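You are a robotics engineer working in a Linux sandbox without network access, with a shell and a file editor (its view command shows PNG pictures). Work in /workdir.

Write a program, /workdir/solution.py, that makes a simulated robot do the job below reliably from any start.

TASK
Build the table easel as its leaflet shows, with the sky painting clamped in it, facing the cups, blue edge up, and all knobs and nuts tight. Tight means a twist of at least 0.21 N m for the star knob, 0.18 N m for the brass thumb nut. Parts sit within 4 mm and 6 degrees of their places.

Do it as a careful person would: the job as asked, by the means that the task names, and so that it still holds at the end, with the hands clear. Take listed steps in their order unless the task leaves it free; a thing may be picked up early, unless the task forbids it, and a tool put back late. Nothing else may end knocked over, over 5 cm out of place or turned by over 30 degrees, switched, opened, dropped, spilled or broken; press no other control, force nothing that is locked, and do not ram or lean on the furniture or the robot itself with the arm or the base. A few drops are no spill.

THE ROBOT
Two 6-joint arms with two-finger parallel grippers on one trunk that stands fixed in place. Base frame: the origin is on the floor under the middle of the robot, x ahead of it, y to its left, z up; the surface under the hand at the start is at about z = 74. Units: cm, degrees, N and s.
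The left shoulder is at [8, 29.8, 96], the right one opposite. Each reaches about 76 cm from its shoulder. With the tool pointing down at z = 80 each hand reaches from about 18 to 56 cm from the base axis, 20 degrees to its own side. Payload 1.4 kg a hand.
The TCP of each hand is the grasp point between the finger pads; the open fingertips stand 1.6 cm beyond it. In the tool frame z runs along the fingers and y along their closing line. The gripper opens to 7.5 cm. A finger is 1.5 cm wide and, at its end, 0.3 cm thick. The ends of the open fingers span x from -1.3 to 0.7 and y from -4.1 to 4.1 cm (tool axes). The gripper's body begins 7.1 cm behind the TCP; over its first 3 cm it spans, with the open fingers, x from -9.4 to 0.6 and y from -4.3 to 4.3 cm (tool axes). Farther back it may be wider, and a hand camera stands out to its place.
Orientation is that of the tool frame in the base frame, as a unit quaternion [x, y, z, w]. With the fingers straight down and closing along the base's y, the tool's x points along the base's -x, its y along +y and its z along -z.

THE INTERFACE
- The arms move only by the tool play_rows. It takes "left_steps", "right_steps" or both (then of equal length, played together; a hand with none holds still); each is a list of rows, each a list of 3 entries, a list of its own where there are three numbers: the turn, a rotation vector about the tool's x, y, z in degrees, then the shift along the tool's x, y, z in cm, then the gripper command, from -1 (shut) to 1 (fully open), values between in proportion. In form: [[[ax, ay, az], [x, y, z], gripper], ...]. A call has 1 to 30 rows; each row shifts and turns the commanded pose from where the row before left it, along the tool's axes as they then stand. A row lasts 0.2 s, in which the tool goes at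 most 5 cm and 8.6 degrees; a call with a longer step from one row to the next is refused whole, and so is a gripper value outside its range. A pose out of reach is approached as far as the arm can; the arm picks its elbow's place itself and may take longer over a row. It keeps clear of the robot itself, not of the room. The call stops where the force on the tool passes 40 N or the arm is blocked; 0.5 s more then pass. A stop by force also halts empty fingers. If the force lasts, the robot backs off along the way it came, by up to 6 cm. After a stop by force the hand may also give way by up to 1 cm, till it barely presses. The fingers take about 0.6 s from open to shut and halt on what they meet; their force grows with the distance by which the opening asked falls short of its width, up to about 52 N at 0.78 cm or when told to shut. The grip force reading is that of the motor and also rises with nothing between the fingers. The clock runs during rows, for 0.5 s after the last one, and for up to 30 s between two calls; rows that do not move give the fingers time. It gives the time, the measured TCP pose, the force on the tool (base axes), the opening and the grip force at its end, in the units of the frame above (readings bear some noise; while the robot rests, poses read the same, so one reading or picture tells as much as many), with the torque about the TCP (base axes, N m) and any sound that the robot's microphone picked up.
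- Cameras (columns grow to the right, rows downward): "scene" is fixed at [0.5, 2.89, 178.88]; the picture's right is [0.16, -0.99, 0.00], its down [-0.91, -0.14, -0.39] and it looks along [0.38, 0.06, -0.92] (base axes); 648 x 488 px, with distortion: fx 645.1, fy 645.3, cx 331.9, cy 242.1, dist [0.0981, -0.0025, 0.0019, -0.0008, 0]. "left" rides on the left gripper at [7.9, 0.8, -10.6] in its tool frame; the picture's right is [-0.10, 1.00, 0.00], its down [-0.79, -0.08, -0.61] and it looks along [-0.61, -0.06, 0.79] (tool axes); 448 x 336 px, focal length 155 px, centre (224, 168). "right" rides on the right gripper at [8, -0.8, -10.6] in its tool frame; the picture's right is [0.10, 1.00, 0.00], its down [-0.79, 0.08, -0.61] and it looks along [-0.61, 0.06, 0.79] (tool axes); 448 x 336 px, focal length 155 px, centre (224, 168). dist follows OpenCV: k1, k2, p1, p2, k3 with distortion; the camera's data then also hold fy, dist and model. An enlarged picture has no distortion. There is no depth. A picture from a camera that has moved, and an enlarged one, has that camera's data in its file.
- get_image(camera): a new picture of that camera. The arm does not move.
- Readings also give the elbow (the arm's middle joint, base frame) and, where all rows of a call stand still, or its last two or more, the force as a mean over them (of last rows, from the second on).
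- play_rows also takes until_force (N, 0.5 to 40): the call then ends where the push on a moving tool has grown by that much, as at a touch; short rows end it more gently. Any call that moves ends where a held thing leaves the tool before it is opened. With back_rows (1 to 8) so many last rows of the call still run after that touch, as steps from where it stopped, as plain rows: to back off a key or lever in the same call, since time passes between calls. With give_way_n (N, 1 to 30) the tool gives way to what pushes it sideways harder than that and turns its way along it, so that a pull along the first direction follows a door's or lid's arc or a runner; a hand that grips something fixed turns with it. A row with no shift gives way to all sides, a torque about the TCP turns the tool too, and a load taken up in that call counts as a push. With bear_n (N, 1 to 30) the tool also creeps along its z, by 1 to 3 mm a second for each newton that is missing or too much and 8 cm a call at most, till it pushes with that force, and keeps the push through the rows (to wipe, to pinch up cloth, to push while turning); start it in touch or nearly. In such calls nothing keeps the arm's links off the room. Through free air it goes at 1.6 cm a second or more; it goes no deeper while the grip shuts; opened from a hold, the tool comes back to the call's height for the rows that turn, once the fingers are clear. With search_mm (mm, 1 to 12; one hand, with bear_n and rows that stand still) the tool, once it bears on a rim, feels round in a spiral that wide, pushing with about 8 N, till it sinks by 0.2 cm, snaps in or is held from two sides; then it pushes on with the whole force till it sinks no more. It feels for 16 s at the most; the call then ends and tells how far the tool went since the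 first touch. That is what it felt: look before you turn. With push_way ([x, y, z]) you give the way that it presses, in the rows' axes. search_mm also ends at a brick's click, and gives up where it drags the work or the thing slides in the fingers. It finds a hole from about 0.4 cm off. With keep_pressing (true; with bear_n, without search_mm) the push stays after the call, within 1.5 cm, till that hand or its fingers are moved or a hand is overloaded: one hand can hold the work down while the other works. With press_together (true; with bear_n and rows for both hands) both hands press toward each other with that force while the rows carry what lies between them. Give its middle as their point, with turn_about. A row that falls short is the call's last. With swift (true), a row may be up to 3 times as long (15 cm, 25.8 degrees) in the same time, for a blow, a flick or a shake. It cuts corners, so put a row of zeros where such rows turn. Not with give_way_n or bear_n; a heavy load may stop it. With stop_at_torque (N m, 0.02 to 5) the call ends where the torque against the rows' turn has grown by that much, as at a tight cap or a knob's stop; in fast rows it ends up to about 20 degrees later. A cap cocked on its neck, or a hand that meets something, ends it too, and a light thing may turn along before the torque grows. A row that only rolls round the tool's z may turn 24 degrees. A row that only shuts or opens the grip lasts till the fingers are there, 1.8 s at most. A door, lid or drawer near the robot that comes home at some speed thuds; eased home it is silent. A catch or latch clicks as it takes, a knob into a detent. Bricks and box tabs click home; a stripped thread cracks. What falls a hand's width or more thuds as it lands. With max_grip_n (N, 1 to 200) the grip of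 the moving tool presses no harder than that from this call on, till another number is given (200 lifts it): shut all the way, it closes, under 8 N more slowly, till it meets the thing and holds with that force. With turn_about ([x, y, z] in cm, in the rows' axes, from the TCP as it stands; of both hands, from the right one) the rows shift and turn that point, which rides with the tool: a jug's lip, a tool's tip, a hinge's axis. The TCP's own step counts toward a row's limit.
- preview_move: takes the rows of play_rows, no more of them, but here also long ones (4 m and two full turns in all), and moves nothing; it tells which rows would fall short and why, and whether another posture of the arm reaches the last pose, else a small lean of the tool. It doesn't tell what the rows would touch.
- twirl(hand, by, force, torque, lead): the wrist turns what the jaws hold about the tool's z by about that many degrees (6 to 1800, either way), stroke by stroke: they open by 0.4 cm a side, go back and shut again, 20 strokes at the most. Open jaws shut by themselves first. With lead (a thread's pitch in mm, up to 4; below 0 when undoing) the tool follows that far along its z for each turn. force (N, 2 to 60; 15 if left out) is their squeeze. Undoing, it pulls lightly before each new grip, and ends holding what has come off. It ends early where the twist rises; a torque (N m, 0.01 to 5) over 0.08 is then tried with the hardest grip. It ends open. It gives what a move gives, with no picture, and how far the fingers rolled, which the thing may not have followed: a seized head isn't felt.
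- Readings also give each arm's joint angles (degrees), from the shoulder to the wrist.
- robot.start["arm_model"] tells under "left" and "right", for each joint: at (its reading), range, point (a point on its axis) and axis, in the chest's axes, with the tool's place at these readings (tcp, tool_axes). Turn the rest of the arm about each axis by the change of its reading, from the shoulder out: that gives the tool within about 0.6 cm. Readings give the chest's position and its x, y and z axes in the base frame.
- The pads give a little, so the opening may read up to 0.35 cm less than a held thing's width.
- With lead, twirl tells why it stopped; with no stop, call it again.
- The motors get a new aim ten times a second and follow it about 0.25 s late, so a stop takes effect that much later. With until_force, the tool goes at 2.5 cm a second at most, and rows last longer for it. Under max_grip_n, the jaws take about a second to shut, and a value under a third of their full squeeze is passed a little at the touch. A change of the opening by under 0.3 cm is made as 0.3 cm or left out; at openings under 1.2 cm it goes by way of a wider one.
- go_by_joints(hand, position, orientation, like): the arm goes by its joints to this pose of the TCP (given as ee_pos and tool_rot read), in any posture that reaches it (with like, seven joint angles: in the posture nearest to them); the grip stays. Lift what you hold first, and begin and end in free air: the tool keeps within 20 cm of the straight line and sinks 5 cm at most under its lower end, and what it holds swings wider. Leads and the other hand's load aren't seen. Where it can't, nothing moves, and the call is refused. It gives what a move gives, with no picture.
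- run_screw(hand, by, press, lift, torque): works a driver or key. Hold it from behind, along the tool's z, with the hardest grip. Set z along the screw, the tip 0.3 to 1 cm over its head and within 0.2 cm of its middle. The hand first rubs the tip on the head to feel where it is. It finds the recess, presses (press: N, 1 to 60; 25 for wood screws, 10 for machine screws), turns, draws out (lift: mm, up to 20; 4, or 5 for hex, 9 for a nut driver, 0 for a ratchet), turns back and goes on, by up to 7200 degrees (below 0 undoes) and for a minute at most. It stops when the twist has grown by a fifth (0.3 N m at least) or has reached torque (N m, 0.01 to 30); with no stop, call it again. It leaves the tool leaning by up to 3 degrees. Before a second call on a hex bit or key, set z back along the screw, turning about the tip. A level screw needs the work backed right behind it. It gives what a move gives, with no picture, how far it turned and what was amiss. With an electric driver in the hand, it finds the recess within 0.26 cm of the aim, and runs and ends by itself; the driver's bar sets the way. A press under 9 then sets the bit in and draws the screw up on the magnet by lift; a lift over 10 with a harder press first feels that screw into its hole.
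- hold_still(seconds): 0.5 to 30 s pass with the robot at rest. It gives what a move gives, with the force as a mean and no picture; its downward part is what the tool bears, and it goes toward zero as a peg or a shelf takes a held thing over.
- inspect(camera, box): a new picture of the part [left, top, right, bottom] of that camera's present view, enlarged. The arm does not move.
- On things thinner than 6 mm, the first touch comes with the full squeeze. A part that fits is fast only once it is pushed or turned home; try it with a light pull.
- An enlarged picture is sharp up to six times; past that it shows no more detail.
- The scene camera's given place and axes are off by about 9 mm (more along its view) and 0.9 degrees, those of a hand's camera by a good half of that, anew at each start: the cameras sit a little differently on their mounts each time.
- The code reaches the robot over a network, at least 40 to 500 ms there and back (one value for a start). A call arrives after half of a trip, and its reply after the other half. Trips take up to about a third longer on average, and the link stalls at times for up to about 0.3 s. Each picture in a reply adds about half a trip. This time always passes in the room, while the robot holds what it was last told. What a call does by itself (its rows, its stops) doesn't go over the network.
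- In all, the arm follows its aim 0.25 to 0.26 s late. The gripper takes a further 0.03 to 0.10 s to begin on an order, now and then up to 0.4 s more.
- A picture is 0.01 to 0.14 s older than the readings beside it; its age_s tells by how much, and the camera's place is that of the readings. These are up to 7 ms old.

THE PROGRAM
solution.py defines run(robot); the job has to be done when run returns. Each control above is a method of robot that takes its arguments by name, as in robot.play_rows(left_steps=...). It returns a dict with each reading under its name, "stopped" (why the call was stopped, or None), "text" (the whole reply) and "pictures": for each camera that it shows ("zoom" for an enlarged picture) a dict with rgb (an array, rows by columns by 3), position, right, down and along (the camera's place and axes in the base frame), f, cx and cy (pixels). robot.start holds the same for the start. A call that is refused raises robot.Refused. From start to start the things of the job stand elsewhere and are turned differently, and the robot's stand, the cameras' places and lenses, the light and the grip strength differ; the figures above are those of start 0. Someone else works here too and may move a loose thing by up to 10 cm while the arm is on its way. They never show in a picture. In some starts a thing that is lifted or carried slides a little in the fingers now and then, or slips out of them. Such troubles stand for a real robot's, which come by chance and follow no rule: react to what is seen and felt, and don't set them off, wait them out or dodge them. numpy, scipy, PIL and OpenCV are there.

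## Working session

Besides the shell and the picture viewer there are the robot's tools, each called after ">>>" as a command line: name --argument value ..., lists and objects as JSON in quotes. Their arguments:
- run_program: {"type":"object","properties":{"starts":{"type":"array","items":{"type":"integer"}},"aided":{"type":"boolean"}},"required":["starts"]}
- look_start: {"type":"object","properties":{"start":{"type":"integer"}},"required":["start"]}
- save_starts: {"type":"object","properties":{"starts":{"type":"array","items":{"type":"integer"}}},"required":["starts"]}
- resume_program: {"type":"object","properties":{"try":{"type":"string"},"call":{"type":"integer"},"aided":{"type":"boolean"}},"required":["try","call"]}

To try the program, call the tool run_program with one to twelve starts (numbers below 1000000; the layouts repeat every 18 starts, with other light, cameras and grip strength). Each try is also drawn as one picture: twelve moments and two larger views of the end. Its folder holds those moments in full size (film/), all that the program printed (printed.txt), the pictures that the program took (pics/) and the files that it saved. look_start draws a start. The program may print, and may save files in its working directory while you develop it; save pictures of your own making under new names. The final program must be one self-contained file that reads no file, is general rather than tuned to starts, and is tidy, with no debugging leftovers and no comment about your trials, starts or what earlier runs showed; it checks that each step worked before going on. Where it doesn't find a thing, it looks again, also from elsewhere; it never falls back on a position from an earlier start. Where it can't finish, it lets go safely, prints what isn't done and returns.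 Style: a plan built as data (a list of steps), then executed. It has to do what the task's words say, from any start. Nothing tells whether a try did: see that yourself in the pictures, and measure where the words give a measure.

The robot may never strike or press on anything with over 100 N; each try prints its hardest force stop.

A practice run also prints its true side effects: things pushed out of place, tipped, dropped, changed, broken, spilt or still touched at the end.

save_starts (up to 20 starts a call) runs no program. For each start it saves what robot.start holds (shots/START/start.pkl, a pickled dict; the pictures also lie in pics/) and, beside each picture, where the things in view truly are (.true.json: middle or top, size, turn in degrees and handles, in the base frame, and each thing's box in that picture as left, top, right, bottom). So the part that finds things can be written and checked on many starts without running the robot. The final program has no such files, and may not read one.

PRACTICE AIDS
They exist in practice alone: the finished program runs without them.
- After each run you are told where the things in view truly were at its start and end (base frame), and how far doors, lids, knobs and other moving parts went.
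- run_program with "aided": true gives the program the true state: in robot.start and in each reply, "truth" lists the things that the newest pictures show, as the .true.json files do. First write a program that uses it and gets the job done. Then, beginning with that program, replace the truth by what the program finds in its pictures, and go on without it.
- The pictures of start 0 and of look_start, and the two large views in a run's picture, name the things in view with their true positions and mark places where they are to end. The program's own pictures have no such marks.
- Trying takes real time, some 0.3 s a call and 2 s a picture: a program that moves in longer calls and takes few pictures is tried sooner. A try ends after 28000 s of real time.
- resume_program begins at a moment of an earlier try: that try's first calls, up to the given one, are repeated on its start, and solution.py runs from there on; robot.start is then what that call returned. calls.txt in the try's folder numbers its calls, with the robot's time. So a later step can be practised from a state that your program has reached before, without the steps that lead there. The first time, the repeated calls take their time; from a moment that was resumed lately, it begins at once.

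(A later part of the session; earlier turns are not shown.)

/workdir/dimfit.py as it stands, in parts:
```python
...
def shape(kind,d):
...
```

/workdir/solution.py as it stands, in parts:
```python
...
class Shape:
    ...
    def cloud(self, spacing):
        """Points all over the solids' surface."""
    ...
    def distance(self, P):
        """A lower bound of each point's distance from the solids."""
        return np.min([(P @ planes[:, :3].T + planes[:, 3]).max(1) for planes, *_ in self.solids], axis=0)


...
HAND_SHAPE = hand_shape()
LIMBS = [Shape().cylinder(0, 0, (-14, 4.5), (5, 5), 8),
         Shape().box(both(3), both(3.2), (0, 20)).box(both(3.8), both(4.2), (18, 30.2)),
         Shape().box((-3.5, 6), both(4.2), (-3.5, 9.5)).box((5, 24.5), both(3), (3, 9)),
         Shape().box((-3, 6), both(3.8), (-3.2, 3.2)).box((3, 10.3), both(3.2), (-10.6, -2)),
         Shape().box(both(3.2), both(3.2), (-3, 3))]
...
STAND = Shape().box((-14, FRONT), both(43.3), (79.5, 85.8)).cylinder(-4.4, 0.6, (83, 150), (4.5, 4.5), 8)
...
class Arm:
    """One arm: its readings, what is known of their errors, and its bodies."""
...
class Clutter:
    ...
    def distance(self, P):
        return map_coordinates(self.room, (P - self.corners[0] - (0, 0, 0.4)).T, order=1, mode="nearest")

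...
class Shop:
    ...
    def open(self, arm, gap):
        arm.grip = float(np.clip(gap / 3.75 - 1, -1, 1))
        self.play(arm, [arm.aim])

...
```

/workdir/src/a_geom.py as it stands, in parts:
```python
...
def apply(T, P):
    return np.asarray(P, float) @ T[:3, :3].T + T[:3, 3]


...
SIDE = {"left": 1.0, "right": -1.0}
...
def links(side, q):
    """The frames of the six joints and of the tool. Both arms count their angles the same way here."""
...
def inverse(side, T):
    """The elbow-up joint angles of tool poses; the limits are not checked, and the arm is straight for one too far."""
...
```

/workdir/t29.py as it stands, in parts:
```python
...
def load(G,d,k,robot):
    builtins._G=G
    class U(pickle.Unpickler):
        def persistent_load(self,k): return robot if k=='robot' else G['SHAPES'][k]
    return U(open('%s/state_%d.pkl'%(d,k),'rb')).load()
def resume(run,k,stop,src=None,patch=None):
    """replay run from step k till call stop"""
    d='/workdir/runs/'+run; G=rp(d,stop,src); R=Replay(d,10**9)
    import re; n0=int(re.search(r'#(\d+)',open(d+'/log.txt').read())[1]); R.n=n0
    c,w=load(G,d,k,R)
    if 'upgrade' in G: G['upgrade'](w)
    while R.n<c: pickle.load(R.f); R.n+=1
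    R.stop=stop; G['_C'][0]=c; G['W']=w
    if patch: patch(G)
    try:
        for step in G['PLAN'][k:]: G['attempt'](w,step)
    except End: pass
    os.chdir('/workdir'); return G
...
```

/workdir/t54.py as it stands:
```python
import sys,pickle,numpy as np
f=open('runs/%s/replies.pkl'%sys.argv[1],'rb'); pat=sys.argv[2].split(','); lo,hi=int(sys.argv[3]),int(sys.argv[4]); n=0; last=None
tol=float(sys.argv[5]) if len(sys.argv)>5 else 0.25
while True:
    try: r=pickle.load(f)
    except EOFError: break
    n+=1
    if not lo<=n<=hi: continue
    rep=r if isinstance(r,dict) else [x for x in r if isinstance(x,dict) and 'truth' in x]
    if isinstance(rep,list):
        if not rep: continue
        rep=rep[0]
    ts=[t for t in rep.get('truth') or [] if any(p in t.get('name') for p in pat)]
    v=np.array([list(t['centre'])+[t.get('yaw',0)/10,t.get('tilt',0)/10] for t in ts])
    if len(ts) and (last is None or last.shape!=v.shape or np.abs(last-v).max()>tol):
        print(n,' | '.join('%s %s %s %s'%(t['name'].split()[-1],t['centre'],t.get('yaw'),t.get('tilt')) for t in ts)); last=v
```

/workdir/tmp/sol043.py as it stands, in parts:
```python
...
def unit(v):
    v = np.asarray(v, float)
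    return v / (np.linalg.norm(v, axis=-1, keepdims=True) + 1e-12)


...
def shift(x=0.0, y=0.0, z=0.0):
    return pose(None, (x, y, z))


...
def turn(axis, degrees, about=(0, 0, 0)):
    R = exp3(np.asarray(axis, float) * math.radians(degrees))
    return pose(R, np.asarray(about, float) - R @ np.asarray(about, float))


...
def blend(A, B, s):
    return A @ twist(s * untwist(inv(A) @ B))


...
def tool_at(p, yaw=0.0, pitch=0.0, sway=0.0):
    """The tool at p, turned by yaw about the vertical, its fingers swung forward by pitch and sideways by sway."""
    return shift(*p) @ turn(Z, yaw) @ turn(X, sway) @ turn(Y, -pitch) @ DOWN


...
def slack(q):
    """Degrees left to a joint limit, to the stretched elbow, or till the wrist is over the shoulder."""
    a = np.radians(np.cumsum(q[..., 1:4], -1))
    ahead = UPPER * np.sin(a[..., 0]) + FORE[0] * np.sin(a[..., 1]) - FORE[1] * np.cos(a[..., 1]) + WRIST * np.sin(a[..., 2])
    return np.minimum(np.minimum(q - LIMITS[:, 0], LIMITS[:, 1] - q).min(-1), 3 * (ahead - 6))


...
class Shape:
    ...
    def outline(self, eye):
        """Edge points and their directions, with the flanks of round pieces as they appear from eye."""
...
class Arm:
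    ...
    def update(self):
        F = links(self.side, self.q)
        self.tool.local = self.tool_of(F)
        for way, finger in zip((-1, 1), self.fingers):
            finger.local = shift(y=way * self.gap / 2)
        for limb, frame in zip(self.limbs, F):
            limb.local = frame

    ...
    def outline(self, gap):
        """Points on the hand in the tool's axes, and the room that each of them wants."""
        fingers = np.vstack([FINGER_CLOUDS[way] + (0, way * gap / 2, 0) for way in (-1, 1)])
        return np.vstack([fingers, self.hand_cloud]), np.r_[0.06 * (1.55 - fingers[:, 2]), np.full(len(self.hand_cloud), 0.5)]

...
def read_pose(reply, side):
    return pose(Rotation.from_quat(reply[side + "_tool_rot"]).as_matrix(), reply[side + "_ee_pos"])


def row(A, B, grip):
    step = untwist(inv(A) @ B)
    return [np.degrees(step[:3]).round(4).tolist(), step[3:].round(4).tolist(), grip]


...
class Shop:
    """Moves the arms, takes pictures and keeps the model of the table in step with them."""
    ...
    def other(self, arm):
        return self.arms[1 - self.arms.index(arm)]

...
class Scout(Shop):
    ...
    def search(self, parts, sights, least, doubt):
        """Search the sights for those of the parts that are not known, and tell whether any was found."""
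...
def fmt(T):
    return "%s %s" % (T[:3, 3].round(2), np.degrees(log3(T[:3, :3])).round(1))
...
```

```bash
cd /workdir; grep -l preview_move *.py runs/*/solution.py 2>/dev/null | head; cat > t61.py <<'E'
from t36 import *
import glob,re
arm={s:Arm(s,np.eye(4)) for s in SIDE}
def rep(side,T):
    q=inverse(side,T); F=links(side,q); out=[]
    for i in range(1,5): out.append(STAND.distance(apply(F[i],LIMBS[i].cloud(1.0))).min())
    out.append(STAND.distance(apply(F[6],HAND_SHAPE.cloud(0.8))).min())
    return q,np.round(out,1)
for d in sorted(glob.glob('/workdir/runs/04[0-3]*'))+sorted(glob.glob('/workdir/runs/03[5-9]*')):
    try: L=[l for l in open(d+'/log.txt') if "would meet" in l]
    except: continue
    if L: print(d[-13:],len(L)); 
    for l in L[:3]+L[-1:]: print('    ',re.sub(r'F \[.*?\] M \[.*?\]','',l.strip()).replace('hand out of reach, approached as far as the arm can','')[:210])
E
python t61.py; sed -n 1,200p src/a_geom.py | grep -n "def \|^[A-Z]" ; cat wrap.py
```

```text
exp9.py
exp_plat.py
runs/005_start0/solution.py
runs/010_start3/solution.py
runs/021_start12/solution.py
runs/022_start12/solution.py
runs/023_start12/solution.py
runs/024_start12/solution.py
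runs/025_start12/solution.py
runs/036_start54/solution.py
11:TABLE = 74.0
12:X, Y, Z = np.eye(3)
17:def unit(v):
22:def pose(R=None, p=(0, 0, 0)):
30:def shift(x=0.0, y=0.0, z=0.0):
34:def exp3(v):
38:def log3(R):
42:def turn(axis, degrees, about=(0, 0, 0)):
47:def inv(T):
51:def apply(T, P):
55:def twist(v):
60:def untwist(T):
64:def gap_between(A, B):
70:def blend(A, B, s):
74:def heading(T):
78:def lean(T):
82:def wrap(degrees, period=360.0):
86:def box_corners(lo, hi):
90:def on_table(x, y, yaw=0.0):
94:DOWN = pose(np.diag([-1.0, 1.0, -1.0]))
97:def tool_at(p, yaw=0.0, pitch=0.0, sway=0.0):
104:SIDE = {"left": 1.0, "right": -1.0}
105:CHEST = np.array([0.0, 0.0, 96.0])
106:UPPER, FORE, WRIST, HAND = 26.4, (24.5, 6.0), 7.4, (4.4, 16.63)
107:LIMITS = np.array([[-145.0, 145.0], [-88, 118], [24, 175], [-88, 88], [-88, 88], [-118, 118]])
110:def spin(i, degrees):
118:def shoulder(side):
122:def links(side, q):
134:def forward(side, q):
138:def inverse(side, T):
156:def slack(q):
_run = run
def run(robot):
    try: _run(robot)
    except Exception: say(traceback.format_exc()); print(traceback.format_exc()[-400:])
    say("END cpu %.0f real %.0f" % (_time.process_time(), _time.time() - _T0))Traceback (most recent call last):
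  File "/workdir/t61.py", line 3, in <module>
    arm={s:Arm(s,np.eye(4)) for s in SIDE}
           ~~~^^^^^^^^^^^^^
  File "solution.py", line 664, in __init__
    self.hand = [Body("robot", HAND_SHAPE, np.eye(4), self.tool), Body("lens", lens_shape(mount), np.eye(4), self.tool)]
                                                                               ~~~~~~~~~~^^^^^^^
  File "solution.py", line 377, in lens_shape
    return Shape().solid(cube).solid([apply(mount, (0, 0, -1.6)) * (k, k, 1) + (0, y, z) for k in (0, 1)
           ~~~~~~~~~~~~~~~~~~~~~~~~~^^^^^^^^^^^^^^^^^^^^^^^^^^^^^^^^^^^^^^^^^^^^^^^^^^^^^^^^^^^^^^^^^^^^
                                      for y in both(0.7) for z in both(0.7)])
                                      ^^^^^^^^^^^^^^^^^^^^^^^^^^^^^^^^^^^^^^^
  File "solution.py", line 176, in solid
    planes = np.unique(np.round(ConvexHull(corners).equations, 5), axis=0)
                                ~~~~~~~~~~^^^^^^^^^
  File "scipy/spatial/_qhull.pyx", line 2492, in scipy.spatial._qhull.ConvexHull.__init__
  File "scipy/spatial/_qhull.pyx", line 356, in scipy.spatial._qhull._Qhull.__init__
scipy.spatial._qhull.QhullError: QH6013 qhull input error: input is less than 3-dimensional since all points have the same x coordinate    0

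While executing:  | qhull i Qt
Options selected for Qhull 2020.2.r 2020/08/31:
  run-id 1188680672  incidence  Qtriangulate  _pre-merge  _zero-centrum
  _max-width 1.4  Error-roundoff 2.5e-15  _one-merge 1.8e-14
  _near-inside 8.9e-14  Visible-distance 5.1e-15  U-max-coplanar 5.1e-15
  Width-outside 1e-14  _wide-facet 3e-14  _maxoutside 2e-14
```

```bash
cd /workdir; sed -i '/^arm=/d' t61.py; python t61.py; sed -n 100,165p src/a_geom.py; cat exp_plat.py | head -60; cat src/f_plan.py
```

```text
/042_start155 1
     144 #42   play l 14  [17.46 21.06 78.52]  gap 7.5 left : row 6 (row 6: the arm would meet the robot's body; short by 0.4 cm and 1.0 degrees)
     144 #42   play l 14  [17.46 21.06 78.52]  gap 7.5 left : row 6 (row 6: the arm would meet the robot's body; short by 0.4 cm and 1.0 degrees)
/043_start173 1
     154 #46   play l 14  [17.56 21.45 78.76]  gap 7.42 left : row 6 (row 6: the arm would meet the robot's body; short by 0.3 cm and 1.0 degrees)
     154 #46   play l 14  [17.56 21.45 78.76]  gap 7.42 left : row 6 (row 6: the arm would meet the robot's body; short by 0.3 cm and 1.0 degrees)
/043_start176 86
     2584 #1220   play r 10  [29.43 10.97 79.74]  gap 4.28 right : row 2 (row 2: the arm would meet the robot's body; short by 1.3 cm and 2.0 degrees)
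     2586 #1221   play r 10  [29.57 11.   79.75]  gap 4.28 right : row 2 (row 2: the arm would meet the robot's body; short by 1.2 cm and 2.0 degrees)
     2587 #1222   play r 10  [29.57 11.   79.75]  gap 4.28 right : row 2 (row 2: the arm would meet the robot's body; short by 1.1 cm and 2.0 degrees)
     2751 #1396   play r 30  [29.29 10.79 82.01]  gap 4.28 right : row 2 (row 2: the arm would meet the robot's body; short by 0.4 cm and 0.0 degrees)
s/035_start54 11
     107 #34   play l 10  [17.64 23.92 80.26]  gap 7.51 left : row 2 (row 2: the arm would meet the robot's body; short by 0.4 cm and 1.0 degrees)
     108 #35   play l 10  [17.59 23.86 80.35]  gap 7.51 left : row 2 (row 2: the arm would meet the robot's body; short by 0.6 cm and 2.0 degrees)
     110 #38   play l 10  [17.53 23.94 80.29]  gap 7.51 left : row 2 (row 2: the arm would meet the robot's body; short by 0.6 cm and 2.0 degrees)
     128 #55   play l 10  [17.49 24.02 80.3 ]  gap 7.51 left : row 1 (row 1: the arm would meet the robot's body; short by 0.5 cm and 1.0 degrees)
s/036_start54 61
     23.9 -5 78.4 (np.float64(16.6), "the arm would meet the robot's body")
     23.9 -5 79.3 (np.float64(17.8), "the arm would meet the robot's body")
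     23.9 -5 80.3 (np.float64(18.6), "the arm would meet the robot's body")
     left hand would fall short: row 12, 13, 14, 15, 16, 17, 18, 19, 20, 21, 22, 23, 24, 25, 26, 27, 28, 29, 30 (row 12: the arm would meet the robot's body; short by 0.5 cm and 0.0 degrees; no clear posture reaches
s/037_start61 3
     130 #43   play l 10  [17.98 29.92 80.66]  gap 7.49 left : row 2 (row 2: the arm would meet the robot's body; short by 0.3 cm and 1.0 degrees)
     131 #44   play l 10  [17.98 29.91 80.61]  gap 7.49 left : row 2 (row 2: the arm would meet the robot's body; short by 0.5 cm and 1.0 degrees)
     133 #47   play l 10  [17.92 29.93 80.56]  gap 7.49 left : row 2 (row 2: the arm would meet the robot's body; short by 0.5 cm and 1.0 degrees)
     133 #47   play l 10  [17.92 29.93 80.56]  gap 7.49 left : row 2 (row 2: the arm would meet the robot's body; short by 0.5 cm and 1.0 degrees)
s/038_start83 4
     134 #42   play l 14  [17.44 21.03 78.48]  gap 7.49 left : row 6 (row 6: the arm would meet the robot's body; short by 0.4 cm and 1.0 degrees)
     134 #43   play l 10  [17.39 21.08 78.46]  gap 7.49 left : row 2 (row 2: the arm would meet the robot's body; short by 0.4 cm and 1.0 degrees)
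     136 #44   play l 10  [17.18 21.18 78.45]  gap 7.49 left : row 2 (row 2: the arm would meet the robot's body; short by 0.5 cm and 1.0 degrees)
     137 #45   play l 5  [17.48 22.18 79.02]  gap 7.49 left : row 3 (row 3: the arm would meet the robot's body; short by 0.4 cm and 0.0 degrees)
s/038_start90 4
     266 #114   play l 4  [29.91 22.81 79.56]  gap 4.28 left : row 3 (row 3: the arm would meet the other arm; short by 0.5 cm and 2.0 degrees)
     268 #118   play l 10  [29.99 22.76 79.64]  gap 4.28 left : row 3 (row 3: the arm would meet the other arm; short by 0.6 cm and 1.0 degrees)
     269 #119   play l 13  [30.02 22.73 79.68]  gap 4.28 left : row 2 (row 2: the arm would meet the other arm; short by 0.3 cm and 2.0 degrees)
     270 #120   play l 10  [30.02 22.73 79.68]  gap 4.28 left : row 1 (row 1: the arm would meet the other arm; short by 0.7 cm and 3.0 degrees)


# ---------------------------------------------------------------- the arm's kinematics

SIDE = {"left": 1.0, "right": -1.0}
CHEST = np.array([0.0, 0.0, 96.0])
UPPER, FORE, WRIST, HAND = 26.4, (24.5, 6.0), 7.4, (4.4, 16.63)
LIMITS = np.array([[-145.0, 145.0], [-88, 118], [24, 175], [-88, 88], [-88, 88], [-118, 118]])


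def spin(i, degrees):
    c, s = math.cos(math.radians(degrees)), math.sin(math.radians(degrees))
    T = np.eye(4)
    j, k = (i + 1) % 3, (i + 2) % 3
    T[j, j], T[j, k], T[k, j], T[k, k] = c, -s, s, c
    return T


def shoulder(side):
    return CHEST + (6, 30 * SIDE[side], 0)


def links(side, q):
    """The frames of the six joints and of the tool. Both arms count their angles the same way here."""
    F = [shift(*shoulder(side)) @ spin(2, q[0])]
    F.append(F[-1] @ shift(x=2) @ spin(1, q[1]))
    F.append(F[-1] @ shift(z=UPPER) @ spin(1, q[2] - 90))
    F.append(F[-1] @ shift(FORE[0], 0, FORE[1]) @ spin(1, q[3] - 90))
    F.append(F[-1] @ shift(z=-WRIST) @ spin(0, q[4]))
    F.append(F[-1] @ spin(2, q[5]))
    F.append(F[-1] @ shift(-HAND[0], 0, -HAND[1]) @ DOWN)
    return F


def forward(side, q):
    return links(side, q)[-1]


def inverse(side, T):
    """The elbow-up joint angles of tool poses; the limits are not checked, and the arm is straight for one too far."""
    R = T[..., :3, :3] @ DOWN[:3, :3]
    w = T[..., :3, 3] + R @ (HAND[0], 0, HAND[1]) - shoulder(side)
    q0 = np.arctan2(w[..., 1], w[..., 0])
    c, s = np.cos(q0)[..., None], np.sin(q0)[..., None]
    ahead, aside = c * R[..., 0, :] + s * R[..., 1, :], c * R[..., 1, :] - s * R[..., 0, :]
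    pitch = np.arctan2(ahead[..., 2], R[..., 2, 2])
    r = np.hypot(w[..., 0], w[..., 1]) - 2 + WRIST * np.sin(pitch)
    z = w[..., 2] + WRIST * np.cos(pitch)
    fore = math.hypot(*FORE)
    bend = np.arccos(np.clip((r * r + z * z - UPPER ** 2 - fore ** 2) / (2 * UPPER * fore), -1, 1))
    q1 = np.arctan2(r, z) - np.arctan2(fore * np.sin(bend), UPPER + fore * np.cos(bend))
    q2 = bend + math.atan2(FORE[1], FORE[0])
    q4, q5 = -np.arcsin(np.clip(aside[..., 2], -1, 1)), np.arctan2(aside[..., 0], aside[..., 1])
    return np.degrees(np.stack([q0, q1, q2, (pitch - q1 - q2) % (2 * np.pi) - np.pi, q4, q5], -1))


def slack(q):
    """Degrees left to a joint limit, to the stretched elbow, or till the wrist is over the shoulder."""
    a = np.radians(np.cumsum(q[..., 1:4], -1))
    ahead = UPPER * np.sin(a[..., 0]) + FORE[0] * np.sin(a[..., 1]) - FORE[1] * np.cos(a[..., 1]) + WRIST * np.sin(a[..., 2])
    return np.minimum(np.minimum(q - LIMITS[:, 0], LIMITS[:, 1] - q).min(-1), 3 * (ahead - 6))
import pickle
def quat(T): return Rotation.from_matrix(T[:3,:3]).as_quat().tolist()
def read_pose(r,h): return pose(Rotation.from_quat(r[h+'_tool_rot']).as_matrix(),r[h+'_ee_pos'])
def rows(A,B,g,n=1):
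    v=untwist(inv(A)@B); out=[];P=A
    for k in range(n):
        Q=blend(A,B,(k+1)/n); d=untwist(inv(P)@Q); out.append([np.degrees(d[:3]).tolist(),d[3:].tolist(),g]); P=Q
    return out
def run(robot):
    f=open('probe.txt','w')
    def go(h,T): return robot.go_by_joints(hand=h,position=T[:3,3].tolist(),orientation=quat(T))
    go('right',tool_at((22,-42,101),yaw=-35))
    h='left'
    for name,kw,g in (('roll0',dict(),-1),('roll0 open',dict(),1),('roll0 back15',dict(pitch=-15),-1),('roll-90',dict(yaw=-90),-1),('roll-90 g',dict(yaw=-90),0.4),('fw70',dict(pitch=70,yaw=-45),-1)):
        A=tool_at((30 if name!='fw70' else 45,5,92),**kw); r=go(h,A)
        r=robot.play_rows(left_steps=[[[0,0,0],[0,0,0],g]]*2); A=read_pose(r,h)
        for z in (76,79,84):
            B=shift(0,0,z-92)@A; C=shift(-24,0,0)@B
            t=robot.preview_move(left_steps=rows(A,B,g)+rows(B,C,g,24))['text']
            print(name,z,A[:3,3].round(1),t[:900],file=f); print(file=f)
    r=go(h,tool_at((25,10,92),yaw=-90,pitch=0))
    robot.get_image(camera='left')
    r=go(h,tool_at((27,5,84),yaw=-90,pitch=20))
    robot.get_image(camera='left')


# ---------------------------------------------------------------- finding a way for an arm

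JOINT_PACE = np.array([1.0, 1.0, 0.8, 0.5, 0.45, 0.3])


def between(a, b, step=3.0):
    n = max(1, math.ceil(np.abs((b - a) * JOINT_PACE).max() / step))
    return [a + (b - a) * (k + 1) / n for k in range(n)]


def line_of(A, B, cm=1.5, degrees=5.0):
    """Poses on the straight way from A to B, without A."""
    far, angle = gap_between(A, B)
    n = max(1, math.ceil(far / cm), math.ceil(angle / degrees))
    return [blend(A, B, (k + 1) / n) for k in range(n)]


def find_way(arm, goal, obstacles, rng, margin):
    """Postures that lead from the present one to the goal and keep the margin, or as much of it as the ends do."""
    start, gap = arm.q, max(arm.gap, 3.75 * (1 + arm.grip) if arm.load is None else 0)
    load = np.zeros((0, 3)) if arm.load is None else apply(arm.load.local, arm.load.shape.cloud(1.0))
    ends = [(q, arm.room([q], gap, obstacles, load) - 0.25) for q in (start, goal)]

    def free(a, b):
        qs = np.array(between(a, b, 1.0))
        grown = [room + (margin - 0.4) / 10 * np.maximum(0, np.abs((qs - end) * JOINT_PACE).max(1) - 2) for end, room in ends]
        needs = np.minimum(margin, np.min(grown, 0)).round(1)
        tested = (needs < 1.1) | (np.arange(len(qs))[::-1] % 3 == 0)
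        for need in np.unique(needs[tested])[::-1]:
            some = qs[tested & (needs == need)]
            if any(arm.room(some[k::3], gap, obstacles, load) < need for k in range(min(3, len(some)))):
                return False
        return True

    def shortened(way):
        short = [way[0]]
        while len(way) > 1:
            k = next((k for k in range(len(way) - 1, 1, -1) if free(way[0], way[k])), 1)
            way = way[k:]
            short.append(way[0])
        return short

    def eased(q):
        """Postures that raise the hand or draw it back, and from which the way to q is free."""
        T = forward(arm.side, q)
        plain = [shift(z=h) @ T for h in (4, 9, 16)] + [shift(z=h) @ T @ shift(z=-6) for h in (0, 6)]
        for ways in (plain, [shift(*rng.uniform((-6, -6, 0), (6, 6, 12))) @ T for _ in range(25)]):
            found = [p for p in inverse(arm.side, np.array(ways)) if slack(p) > 2 and free(q, p)]
            if found:
                break
        return found[:5]

    if free(start, goal):
        return [start, goal]
    trees = [[[q]] + [[q, p] for p in eased(q)] for q in (start, goal)]
    pairs = sorted(itertools.product(*trees), key=lambda pair: pair[0][-1][1] + pair[0][-1][2] + pair[1][-1][1] + pair[1][-1][2])
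    for a, b in pairs[:6]:
        if free(a[-1], b[-1]):
            return shortened(a + b[::-1])
    for trial in range(300):
        wide = min(1.0, 0.3 + trial / 100)
        q = start + (goal - start) * rng.random() + rng.normal(size=6) * wide * (35, 30, 30, 35, 35, 40) - (0, 12, 12, 0, 0, 0)
        q = np.clip(q, LIMITS[:, 0] + 4, LIMITS[:, 1] - 4)
        if slack(q) < 3 or arm.room([q], gap, obstacles, load) < margin:
            continue
        joined = []
        for tree in trees:
            near = sorted(tree, key=lambda way: np.linalg.norm((way[-1] - q) * JOINT_PACE))[:2]
            way = next((way + [q] for way in near if free(way[-1], q)), None)
            if way:
                tree.append(way)
                joined.append(way)
        if len(joined) == 2:
            return shortened(joined[0] + joined[1][-2::-1])
    return None
```

```bash
cd /workdir; cat exp9.py | head -50; cat mk.sh; cat > t62.py <<'E'
from t29 import *
import sys
G=resume('043_start176',22,1222); globals().update({k:v for k,v in G.items() if not k.startswith('__') and k not in('load','G')})
w=G['W']; arm=w.arms[1]
for T in (arm.reading,arm.aim):
    q=inverse('right',T); F=links('right',q); print(fmt(T),q.round(1))
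    for i in range(1,5):
        P=apply(F[i],LIMBS[i].cloud(0.7)); d=STAND.distance(P); print(i,d.min().round(2),P[d.argmin()].round(1))
    for nm,c in (('hand',HAND_SHAPE.cloud(0.5)),('lens',arm.hand[1].shape.cloud(0.5))):
        P=apply(F[6],c); d=STAND.distance(P); print(nm,d.min().round(2),P[d.argmin()].round(1),c[d.argmin()].round(1))
E
python t62.py
```

```text
import re
def run(robot):
    s=robot.start; A=read_pose(s,'left'); out=open('log.txt','w')
    for y in (23.9,5,12):
      for pitch in (-5,-12,-18,-25):
        for z in (78.4,79.3,80.3,81.5,83.5):
            Ts=[tool_at((22,y,90),0,pitch)]+[tool_at((x,y,z),0,pitch) for x in np.r_[22,np.arange(19,13.5,-0.2)]][:29]
            rows=[row(a,b,1) for a,b in zip([A]+Ts,Ts)]
            t=robot.preview_move(left_steps=rows)['text']
            m=re.search(r'row (\d+): ([^;]*)',t)
            print(y,pitch,z,(round(Ts[int(m[1])-1][0,3],1),m[2]) if m else t[:200],file=out,flush=True)
    print(t[:1500],file=out)
#!/bin/bash
cd /workdir; { cat src/[a-y]_*.py dbg.py src/z_run.py; echo; echo "$1"; cat wrap.py; } > solution.py; python -m py_compile solution.py
[29.57 11.   79.75] [-39.  126.7  20.8] [ 65.4  33.3 119.  -17.7 -20.8 -22.4]
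1 8.55 [ 10.8 -27.2  94.4]
2 11.98 [21.5 -3.5 97.8]
3 8.07 [24.3  8.8 93.9]
4 3.9 [19.8  5.7 89.7]
hand 4.87 [21.   6.5 90.7] [ -1.9   1.8 -14.4]
lens -0.1 [16.2  1.9 79.7] [ 10.7   0.3 -12.2]
[29.53 10.98 79.69] [-39.  126.7  20.9] [ 65.4  33.3 119.1 -17.8 -20.8 -22.4]
1 8.55 [ 10.8 -27.2  94.4]
2 11.94 [21.4 -3.5 97.7]
3 8.01 [24.2  8.7 93.8]
4 3.84 [19.8  5.7 89.6]
hand 4.82 [20.9  6.5 90.6] [ -1.9   1.8 -14.4]
lens -0.13 [16.1  1.9 80. ] [ 10.4   0.3 -12.4]
```

```bash
cd /workdir; for d in runs/04* runs/039*; do n=$(grep -c "out of reach" $d/log.txt); [ $n -gt 0 ] && { echo $d $n; grep "out of reach" $d/log.txt | grep -v "robot's body" | sed 's/F \[.*gap//; s/hand out of reach, approached as far as the arm can//' | cut -c1-200 | head -4; }; done; awk '{n=substr($2,2)+0} n>=28 && n<=52' runs/043_start173/log.txt | cut -c1-200;  python t54.py 043_start173 "beam" 30 52 0.05 2>&1 | cut -c1-200 | tail; grep -n "STEP\|TROUBLE" runs/043_start173/log.txt
```

```text
runs/041_start136 1
2318 #1264   play r 1  [ 44.74  -1.02 108.04]  5.75 right : row 1 (row 1: the arm can't take that pose from this posture; short by 0.0 cm and 4.0 degrees)
runs/042_start155 1
runs/043_start173 1
runs/043_start176 88
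2767 #1398   play r 30  [ 12.98 -60.86 114.66]  4.12 right : row 30 (row 30: joint 4 at its end (1 is at the shoulder); short by 2.2 cm and 2.0 degrees)
2768 #1399   play r 7  [ 12.52 -60.59 114.85]  4.12 right : row 1 (row 1: joint 4 at its end (1 is at the shoulder); short by 1.9 cm and 2.0 degrees)
runs/039_start96 1
1500 #696   play l 1  [32.24 17.22 83.25]  6.77 left : row 1 (row 1: the arm can't take that pose from this posture; short by 0.0 cm and 4.0 degrees)
  80 #28   play r 16  [37.74 -1.3  96.95] F [-3.3, -3.5, -2.6] M [0.06, -0.02, -0.04] gap 7.5 
  80 #29   study 12 base 0.86/243 beam 0.98/176 ledge 0.88/182 clamp 0.84/58 upright 0.95/102 upright 0.93/131 painting 0.83/207
  87 #30   play r 28  [  5.84 -61.12 108.95] F [0.3, 2.8, -2.3] M [-0.04, 0.02, -0.01] gap 7.5 
  87 #30   study 13 robot 0.95/260 robot 0.99/260
  87 #30   study 14 robot 1.00/290 robot 0.99/285
  87 #30   study 15 base 0.97/1079 beam 0.94/274 ledge 0.86/560 clamp 0.95/661 upright 0.77/609 upright 0.73/731 rail 0.99/188 painting 0.92/761
  87 #30   study 16 base 0.95/215 beam 0.96/147 ledge 0.99/206 upright 0.84/137 upright 0.95/131 painting 0.91/56
  87 #30   study 17 base 0.96/130 beam 0.96/113 ledge 0.72/121 clamp 0.70/30 upright 0.70/187 upright 0.93/163 painting 1.00/10
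  87 #30   study 18 base 0.88/147 ledge 1.00/13 clamp 0.82/101 upright 0.91/82 upright 0.96/68 painting 0.90/118
  87 #30   study 19 base 0.95/191 beam 0.96/189 clamp 0.83/131 upright 0.88/69 rail 0.79/53 painting 0.92/159
  87 #30   study 20 base 0.95/146 clamp 0.95/94 rail 0.95/118 painting 0.85/80
  87 #30   study 21 base 0.89/105 clamp 0.96/131 rail 0.97/99 painting 0.85/94
  87 #30   study 22 base 0.89/76 clamp 0.97/108 rail 0.94/52 painting 0.92/89
  87 #30   study 23 base 0.95/118 clamp 0.95/134 upright 0.81/36 upright 0.80/41 painting 0.95/145
  87 #30   study 24 base 0.96/182 beam 1.00/83 clamp 0.89/106 rail 0.79/96 painting 0.82/39
  87 #30   study 25 base 0.86/243 beam 0.98/176 ledge 0.89/182 clamp 0.84/58 upright 0.96/103 upright 0.93/130 painting 0.82/207
  87 #30   study 26 base 0.97/1079 beam 0.92/281 ledge 0.86/561 clamp 0.94/661 upright 0.77/610 upright 0.73/731 rail 0.96/229 painting 0.92/761 robot 0.97/548
  87 #30   study 27 base 0.97/214 beam 0.95/166 ledge 0.99/206 clamp 0.70/40 upright 0.85/138 upright 0.95/131 painting 0.88/56 robot 0.88/121
  87 #30   study 28 base 0.96/130 beam 0.96/113 ledge 0.69/121 clamp 0.70/30 upright 0.71/187 upright 0.93/162 painting 1.00/10 robot 0.91/137
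  87 #30   study 29 base 0.86/147 ledge 1.00/13 clamp 0.79/101 upright 0.92/83 upright 0.96/68 painting 0.90/118
  87 #30   study 30 base 0.95/191 beam 0.97/189 clamp 0.87/131 upright 0.86/71 rail 0.70/53 painting 0.93/160 robot 0.96/180
  87 #30   study 31 base 0.97/146 clamp 0.95/93 rail 0.96/118 painting 0.86/81 robot 1.00/54
  87 #30   study 32 base 0.90/104 clamp 0.95/131 rail 0.98/99 painting 0.85/94 robot 1.00/69
  87 #30   study 33 base 0.92/76 clamp 0.97/108 rail 0.94/53 painting 0.94/88 robot 1.00/137
  87 #30   study 34 base 0.97/119 clamp 0.94/134 upright 0.81/36 upright 0.80/41 painting 0.92/146
  87 #30   study 35 base 0.97/182 beam 0.98/83 clamp 0.87/108 rail 0.77/96 painting 0.84/38 robot 0.98/181
  87 #30   study 36 base 0.87/242 beam 0.98/176 ledge 0.92/182 clamp 0.84/58 upright 0.96/102 upright 0.94/131 painting 0.83/206 robot 1.00/54
  87 #30 find base 1.15 [30.06  7.08 74.  ] [  0.    0.  -88.7]
  87 #30 find beam 1.07 [18.15 13.32 74.  ] [ 0.   0.  91.7]
  87 #30 find ledge 1.11 [29.83 43.3  74.  ] [  -0.    -0.  -167.3]
  87 #30 find clamp 1.16 [ 35.81 -17.35  74.  ] [  0.   0. -81.]
  87 #30 find upright 1.06 [21.37 35.38 74.9 ] [-69.   69.7 -69.7]
  87 #30 find upright 1.02 [17.6  28.12 74.9 ] [-69.1  69.5 -69.5]
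  87 #30 find rail 1.08 [ 18.3  -11.75  74.  ] [ 0.   0.  83.3]
  87 #30 find painting 1.14 [ 47.78 -16.77  74.8 ] [  0.    0.  -75.5]
  87 #30 find cup 1.0 [ 18.59 -25.88  74.  ] [ 0.  0. -0.]
  87 #30 find cup 0.95 [ 28.94 -30.46  74.  ] [0. 0. 0.]
  87 #30 find knob 1.03 [42.1   4.34 74.  ] [ 0.  0. -0.]
  87 #30 find knob 0.97 [50.8   1.97 74.  ] [0. 0. 0.]
  87 #30 find nut 0.87 [ 23.77 -13.62  74.  ] [ 0.  0. -0.]
  87 #30 find nut 0.8 [54.07 21.96 74.  ] [0. 0. 0.]
  87 #30 find peg 0.89 [53.98 12.66 74.  ] [0. 0. 0.]
  87 #30 find peg 0.8 [44.42 10.86 74.  ] [0. 0. 0.]
  87 #30   study 37 robot 0.95/260 robot 0.99/260
  87 #30   study 38 robot 1.00/290 robot 0.99/285
  87 #30   study 39 base 0.97/1079 beam 0.92/276 ledge 0.86/560 clamp 0.95/660 upright 0.78/609 upright 0.73/731 rail 0.99/196 painting 0.92/761 cup 0.87/52 cup 0.72/87 knob 0.86/134 knob 0.82/153 nut
  87 #30   study 40 base 0.96/214 beam 0.94/154 ledge 0.99/207 upright 0.83/139 upright 0.95/131 painting 0.88/56 knob 0.82/22 knob 0.70/20 peg 0.83/23
  87 #30   study 41 base 0.95/129 beam 0.96/113 ledge 0.71/121 clamp 0.70/30 upright 0.70/187 upright 0.93/162 painting 1.00/9 knob 0.72/18 knob 0.83/6 nut 0.68/22 peg 0.94/18
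  87 #30   study 42 base 0.88/147 ledge 1.00/13 clamp 0.84/103 upright 0.90/83 upright 0.96/68 painting 0.91/118 knob 0.94/32 knob 0.83/24 nut 0.59/22 peg 0.81/21 peg 0.78/23
  87 #30   study 43 base 0.95/191 beam 0.96/189 clamp 0.85/131 upright 0.87/70 rail 0.79/53 painting 0.93/159 knob 0.85/26 knob 0.84/25 nut 0.00/0 nut 0.57/14 peg 0.74/19
  87 #30   study 44 base 0.96/145 clamp 0.95/94 rail 0.96/118 painting 0.85/82 cup 0.67/48 cup 0.74/34 knob 0.86/35 knob 0.84/25 nut 0.82/33 nut 0.85/39 peg 0.70/23 peg 0.64/25
  87 #30   study 45 base 0.89/105 clamp 0.97/130 rail 0.97/99 painting 0.81/94 cup 0.86/58 cup 0.91/43 knob 0.85/26 nut 0.94/32 nut 0.00/0 peg 0.85/26 peg 0.78/9
  87 #30   study 46 base 0.91/76 clamp 0.95/110 rail 0.96/52 painting 0.96/90 cup 0.89/46 cup 0.83/47 knob 0.75/16 nut 0.67/9 peg 0.67/9
  87 #30   study 47 base 0.96/118 clamp 0.95/133 upright 0.81/36 upright 0.80/41 painting 0.94/145 knob 0.87/31 knob 0.76/21 nut 0.72/18 peg 0.79/19 peg 0.84/25
  87 #30   study 48 base 0.96/182 beam 0.99/83 clamp 0.85/109 rail 0.77/96 painting 0.82/38 cup 0.90/39 knob 0.90/31 knob 0.93/28 nut 0.73/26 nut 0.89/36 peg 0.83/29 peg 0.85/26
  87 #30   study 49 base 0.86/243 beam 0.98/176 ledge 0.92/182 clamp 0.84/58 upright 0.96/103 upright 0.93/131 painting 0.82/207 knob 0.89/28 knob 0.92/25 nut 0.64/14 peg 0.71/17 peg 0.75/20
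  87 #30   study 50 base 0.97/1079 beam 0.91/281 ledge 0.86/561 clamp 0.94/661 upright 0.78/610 upright 0.73/731 rail 0.96/230 painting 0.92/760 cup 0.86/57 cup 0.74/87 knob 0.87/135 knob 0.82/153 nut
  87 #30   study 51 base 0.97/214 beam 0.93/166 ledge 0.99/206 clamp 0.75/40 upright 0.84/139 upright 0.95/131 painting 0.88/57 knob 0.86/22 knob 0.90/20 peg 0.83/23 robot 0.88/120
  87 #30   study 52 base 0.95/129 beam 0.96/113 ledge 0.67/121 clamp 0.72/29 upright 0.70/187 upright 0.93/162 painting 1.00/9 knob 0.72/18 nut 0.68/22 peg 0.94/18 robot 0.91/137
  87 #30   study 53 base 0.87/146 ledge 1.00/13 clamp 0.83/101 upright 0.90/83 upright 0.96/68 painting 0.90/117 knob 0.94/32 knob 0.83/24 nut 0.64/22 peg 0.81/21 peg 0.74/23
  87 #30   study 54 base 0.95/191 beam 0.97/189 clamp 0.89/131 upright 0.88/72 rail 0.70/53 painting 0.93/159 knob 0.85/26 knob 0.84/25 nut 0.64/14 peg 0.79/19 robot 0.96/180
  87 #30   study 55 base 0.95/146 clamp 0.95/93 rail 0.96/118 painting 0.86/81 cup 0.65/48 cup 0.74/34 knob 0.86/35 knob 0.84/25 nut 0.82/33 nut 0.79/39 peg 0.70/23 peg 0.68/25 robot 1.00/54
  87 #30   study 56 base 0.90/105 clamp 0.97/129 rail 0.97/99 painting 0.82/95 cup 0.84/58 cup 0.91/43 knob 0.81/26 knob 1.00/8 nut 0.94/33 peg 0.92/26 peg 0.88/8 robot 1.00/69
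  87 #30   study 57 base 0.91/76 clamp 0.97/108 rail 0.94/52 painting 0.93/88 cup 0.89/46 cup 0.87/47 knob 0.69/16 nut 0.56/9 peg 0.67/9 robot 1.00/137
  87 #30   study 58 base 0.97/119 clamp 0.95/132 upright 0.81/36 upright 0.80/41 painting 0.94/146 knob 0.87/31 knob 0.76/21 nut 0.78/18 peg 0.79/19 peg 0.84/25
  87 #30   study 59 base 0.96/182 beam 0.99/83 clamp 0.86/108 rail 0.77/96 painting 0.84/37 cup 0.87/39 knob 0.90/31 knob 0.93/28 nut 0.81/26 nut 0.86/36 peg 0.83/30 peg 0.88/26 robot 0.98/182
  87 #30   study 60 base 0.87/242 beam 0.98/176 ledge 0.95/182 clamp 0.85/61 upright 0.96/102 upright 0.94/131 painting 0.82/207 knob 0.89/28 knob 0.92/25 nut 0.64/14 peg 0.71/17 peg 0.75/20 robot 1.0
  87 #30 STEP 1 mount foot beam cpu 70 real 271
  87 #30 choose beam 6.3 left 4
 118 #31   play l 1  [  4.49  61.93 109.02] F [-0.2, -0.2, -0.3] M [0.01, 0.0, 0.01] gap 7.5 
 123 #32   play l 21  [19.16 21.17 82.52] F [-0.6, 0.3, 2.1] M [0.01, 0.01, -0.02] gap 7.5 
 123 #32 watch 1.25 [12.    6.83 93.44] [-157.2   65.1   27.7] [  1.89 -22.15  21.6 ]
 130 #33   play r 30  [21.22  4.79 94.86] F [1.7, 2.3, 1.6] M [-0.01, 0.03, -0.01] gap 7.5 
 132 #34   play r 4  [11.97  7.95 93.45] F [-0.2, -1.7, 1.1] M [-0.07, -0.04, 0.02] gap 7.5 
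 132 #35   study 61 base 0.79/113 beam 0.98/161 upright 0.91/76 robot 1.00/58 robot 1.00/57
 132 #37   study 62 base 0.83/403 beam 0.97/323 ledge 0.99/203 clamp 0.86/96 upright 0.86/71 upright 0.89/141 painting 0.78/79 robot 0.76/71 robot 0.96/78
 137 #38   play l 15  [18.21 21.13 79.83] F [1.4, -0.7, -1.6] M [0.03, 0.02, -0.03] gap 7.5 
 140 #39   play l 10  [18.33 21.12 79.57] F [0.4, -0.2, 0.7] M [-0.02, -0.02, -0.01] gap 7.5 
 143 #40   play l 10  [18.35 21.24 79.72] F [0.7, -0.6, 0.0] M [-0.02, 0.03, -0.02] gap 7.5 
 143 #42   study 63 base 0.78/299 beam 1.00/250 ledge 0.99/172 clamp 0.70/87 upright 1.00/11 upright 0.81/26 painting 0.79/72 robot 0.74/39 robot 1.00/42
 143 #42 align [-0.15 -0.1  -0.1 ] [-0.1 -0.   0.1]
 147 #43   play l 10  [17.99 21.39 79.7 ] F [2.8, -0.8, -2.2] M [0.01, 0.02, 0.02] gap 7.5 
 150 #44   play l 10  [18.39 21.21 79.51] F [0.2, -0.9, 0.5] M [-0.03, -0.01, -0.02] gap 7.5 
 152 #45   play l 10  [18.25 21.32 79.59] F [0.7, -0.6, -0.6] M [-0.05, 0.01, -0.01] gap 7.5 
 154 #46   play l 14  [17.56 21.45 78.76] F [9.1, 8.8, 33.4] M [-1.05, -0.28, 0.36] gap 7.42 left hand out of reach, approached as far as the arm can: row 6 (row 6: the arm would meet the robot's body
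 156 #47   play l 1 {'max_grip_n': 200} [16.2  21.73 78.98] F [3.7, 0.4, 22.5] M [0.17, -0.02, -0.02] gap 0.0 
 157 #48   play l 1  [16.61 18.99 79.5 ] F [4.0, -11.4, 27.4] M [0.88, 0.1, -0.16] gap 7.36 
 159 #49   play l 5  [18.7  21.2  79.42] F [-2.1, -0.3, 2.9] M [0.11, 0.06, 0.13] gap 7.48 
 159 #49 TROUBLE mount the fingers did not close on the beam
 159 #49 choose beam 9.0 left 5
 161 #50   play l 4  [20.88 22.54 78.81] F [-2.5, -0.4, 1.3] M [0.03, -0.02, 0.0] gap 7.5 
 168 #51   play r 30  [ 14.23 -60.93 107.1 ] F [1.0, -0.1, -1.2] M [-0.02, 0.0, -0.01] gap 7.5 
 169 #52   play r 4  [  5.43 -61.17 108.38] F [0.2, -0.5, -1.1] M [-0.08, -0.01, 0.04] gap 7.5 
30 beam [18.1, 13.3, 75.8] -88.0 0
48 beam [17.1, 11.8, 75.8] -85.0 0
49 beam [17.1, 11.9, 75.9] -85.0 0
50 beam [16.4, 13.7, 75.8] -93.0 0
51 beam [16.4, 13.8, 75.8] -94.0 0
1:   0 #0 STEP 0 survey  cpu 1 real 0
100:  87 #30 STEP 1 mount foot beam cpu 70 real 271
121: 159 #49 TROUBLE mount the fingers did not close on the beam
135: 180 #59 TROUBLE mount the beam is not where it was
142: 198 #70 TROUBLE mount no hand can bring the beam to its seat
143: 198 #70 TROUBLE mount no hand can bring the beam to its seat
144: 198 #70 TROUBLE mount no hand can bring the beam to its seat
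168: 282 #98 TROUBLE mount no hand can bring the beam to its seat
169: 282 #98 TROUBLE mount no hand can bring the beam to its seat
170: 282 #98 TROUBLE mount no hand can bring the beam to its seat
```

```bash
cd /workdir; cp -r src bak/src_1830; cat > exp10.py <<'E'
import re,pickle
def run(robot):
    s=robot.start; out=[]; rng=np.random.default_rng(1); w=Shop(robot)
    def go(h,T): return robot.go_by_joints(hand=h,position=T[:3,3].tolist(),orientation=Rotation.from_matrix(T[:3,:3]).as_quat().tolist())
    for arm in w.arms:
        h=arm.side; o=w.other(arm).side; k=SIDE[h]
        go(o,tool_at((12,-k*60,106),-k*80,20)); r=go(h,tool_at((36,k*20,100))); A=read_pose(r,h)
        cloud=np.vstack([arm.outline(7.5)[0]]); n=0
        def dist(T): return STAND.distance(apply(T,cloud)).min()
        while n<(420 if h=='left' else 260):
            T=tool_at((rng.uniform(17,36),k*rng.uniform(-15,42),rng.uniform(75.5,84)),rng.uniform(-180,180),rng.uniform(0,55))@turn(Z,rng.uniform(-180,180))
            if n%3==0: T=tool_at((rng.uniform(17,24),k*rng.uniform(0,30),rng.uniform(77,82)),rng.uniform(-15,15),rng.uniform(-26,0))
            if abs(dist(T))>0.3: continue
            way=[X,Z,unit(X+Z)][rng.integers(3)]
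            Ts=[shift(*(way*d))@T for d in np.linspace(3.2,-2.0,27)]
            Ts=[shift(6,0,14)@Ts[0]]+Ts
            q=inverse(h,np.array(Ts))
            if slack(q).min()<4 or dist(Ts[1])<2 or dist(Ts[-1])>-0.8 or np.abs(q[:,5]).max()>105: continue
            n+=1
            rows=[row(a,b,1) for a,b in zip([A]+Ts,Ts)]
            t=robot.preview_move(**{h+'_steps':rows})['text']
            m=re.search(r'row (\d+): ([^;]*)',t)
            out.append((h,np.array(Ts),int(m[1])-1 if m else None,m[2] if m else t[:100],arm.mount,s['chest position']))
        pickle.dump(out,open('sweeps.pkl','wb'))
E
./mk.sh "$(cat exp10.py)"; python - <<'E'
import pickle,glob
for f in sorted(glob.glob('/workdir/shots/*/start.pkl'))[:8]:
    s=pickle.load(open(f,'rb')); print({k:v for k,v in s.items() if 'chest' in k})
E
```

```text
{'chest position': [-0.02, -0.01, 96.0], 'chest axes': [[1.0, 0.0004, 0.0], [-0.0004, 1.0, 0.0], [0.0, 0.0, 1.0]]}
{'chest position': [0.01, -0.01, 95.99], 'chest axes': [[1.0, 0.0, 0.0], [0.0, 1.0, 0.0], [0.0, 0.0, 1.0]]}
{'chest position': [0.01, 0.01, 96.0], 'chest axes': [[1.0, 0.0004, 0.0], [-0.0004, 1.0, 0.0], [0.0, 0.0, 1.0]]}
{'chest position': [-0.0, -0.01, 96.01], 'chest axes': [[1.0, 0.0004, 0.0], [-0.0004, 1.0, 0.0], [0.0, 0.0, 1.0]]}
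{'chest position': [-0.01, 0.0, 96.03], 'chest axes': [[1.0, 0.0, 0.0], [0.0, 1.0, 0.0], [0.0, 0.0, 1.0]]}
{'chest position': [-0.01, -0.0, 95.99], 'chest axes': [[1.0, 0.0, 0.0], [0.0, 1.0, 0.0], [0.0, 0.0, 1.0]]}
{'chest position': [0.0, 0.01, 96.03], 'chest axes': [[1.0, 0.0, 0.0], [0.0, 1.0, 0.0], [0.0, 0.0, 1.0]]}
{'chest position': [-0.01, -0.01, 95.99], 'chest axes': [[1.0, 0.0, 0.0], [0.0, 1.0, 0.0], [0.0, 0.0, 1.0]]}
```

>>> run_program --starts '[11]'

```text
start 11: the program ran to its end; ended at 125 s after 684 calls; force stops 0; side effects: none; picture: runs/044_start11/film.png
truly, at the start (base frame, cm): easel base middle [30.1, 7.1, 77.5], turned -88.0 degrees; foot beam middle [18.1, 13.3, 75.8], turned -88.0 degrees; easel upright middle [30.6, 28.0, 74.9], turned -90.0 degrees; ledge peg middle [44.3, 10.9, 76.4], turned 152.0 degrees; dipper cup middle [29.1, -30.4, 75.7], turned 78.0 degrees; easel upright middle [34.3, 35.2, 74.9], turned -90.0 degrees; ledge peg middle [53.9, 12.8, 76.4], turned -56.0 degrees; dipper cup middle [18.8, -25.9, 75.7], turned 119.0 degrees; canvas ledge middle [29.7, 43.3, 76.0], turned -167.0 degrees; sky painting middle [47.9, -16.6, 81.3], turned -75.0 degrees; top clamp middle [35.9, -17.3, 75.1], turned -81.0 degrees; head rail middle [18.4, -11.8, 74.6], turned -96.0 degrees; star knob middle [50.8, 2.1, 74.7], turned 147.0 degrees; brass thumb nut middle [54.0, 22.1, 74.7], turned 130.0 degrees; star knob middle [42.1, 4.4, 74.7], turned -112.0 degrees; brass thumb nut middle [23.9, -13.7, 74.7], turned -141.0 degrees
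truly, at the end (base frame, cm): easel base middle [30.1, 7.1, 77.5], turned -88.0 degrees; foot beam middle [18.1, 13.3, 75.8], turned -88.0 degrees; easel upright middle [30.6, 28.0, 74.9], turned -90.0 degrees; ledge peg middle [44.3, 10.9, 76.4], turned 152.0 degrees; dipper cup middle [29.1, -30.4, 75.7], turned 78.0 degrees; easel upright middle [34.3, 35.2, 74.9], turned -90.0 degrees; ledge peg middle [53.9, 12.8, 76.4], turned -56.0 degrees; dipper cup middle [18.8, -25.9, 75.7], turned 119.0 degrees; canvas ledge middle [29.7, 43.3, 76.0], turned -167.0 degrees; sky painting middle [47.9, -16.6, 81.3], turned -75.0 degrees; top clamp middle [35.9, -17.3, 75.1], turned -81.0 degrees; head rail middle [18.4, -11.8, 74.6], turned -96.0 degrees; star knob middle [50.8, 2.1, 74.7], turned 147.0 degrees; brass thumb nut middle [54.0, 22.1, 74.7], turned 130.0 degrees; star knob middle [42.1, 4.4, 74.7], turned -112.0 degrees; brass thumb nut middle [23.9, -13.7, 74.7], turned -141.0 degrees
```

```bash
cd /workdir; ./mk.sh; cat > t63.py <<'E'
from t36 import *
import collections
D=pickle.load(open('/workdir/runs/044_start11/sweeps.pkl','rb'))
print(collections.Counter((d[3][:40]) for d in D).most_common(5), collections.Counter(d[2] for d in D if d[2] is not None and d[2]<3))
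arms={}
R=[]
for h,Ts,k,why,mount,_ in D:
    if k is None or k<3 or 'body' not in why: continue
    a=arms.setdefault(h,Arm(h,mount)); T=blend(Ts[k-1],Ts[k],0.5)
    ds=[]
    for b,c in (('fing',a.outline(7.5)[0][:-len(a.hand_cloud)]),('hand',a.hand[0].shape.cloud(0.5)),('lens',a.hand[1].shape.cloud(0.4))):
        d=STAND.distance(apply(T,c)); ds.append((d.min(),b,c[d.argmin()],apply(T,c[d.argmin()])))
    R.append((h,)+min(ds,key=lambda x:x[0])+(T,))
for b in ('fing','hand','lens'):
    v=np.array([r[1] for r in R if r[2]==b]); print(b,len(v),np.percentile(v,[0,5,25,50,75,95,100]).round(2))
for b in ('hand','lens'):
  g=collections.defaultdict(list)
  for r in R:
    if r[2]==b: g[(r[0][0],)+tuple((r[3]/2).round().astype(int)*2)].append(r[1])
  for key,v in sorted(g.items()):
    if len(v)>2: print(b,[str(k) for k in key],len(v),np.percentile(v,[0,50,100]).round(2))
E
python t63.py
```

```text
[("the arm would meet the robot's body", 673), ('joint 4 at its end (1 is at the shoulder', 7)] Counter({1: 24, 0: 7, 2: 1})
fing 490 [-0.65 -0.42 -0.21 -0.03  0.1   0.41  2.83]
hand 15 [-0.77 -0.65 -0.29 -0.21 -0.1   0.72  1.72]
lens 143 [-1.18 -1.02 -0.78 -0.62 -0.44 -0.2   0.06]
lens ['l', '10', '0', '-12'] 15 [-0.54 -0.49 -0.31]
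lens ['l', '10', '0', '-10'] 27 [-0.97 -0.73 -0.14]
lens ['l', '10', '2', '-12'] 11 [-0.65 -0.47 -0.22]
lens ['l', '10', '2', '-10'] 30 [-1.18 -0.8   0.06]
lens ['r', '8', '0', '-14'] 4 [-0.22 -0.08 -0.01]
lens ['r', '10', '-2', '-12'] 15 [-0.71 -0.44 -0.25]
lens ['r', '10', '-2', '-10'] 16 [-1.16 -0.76 -0.26]
lens ['r', '10', '0', '-12'] 17 [-0.51 -0.36  0.05]
lens ['r', '10', '0', '-10'] 7 [-0.79 -0.7  -0.55]
```

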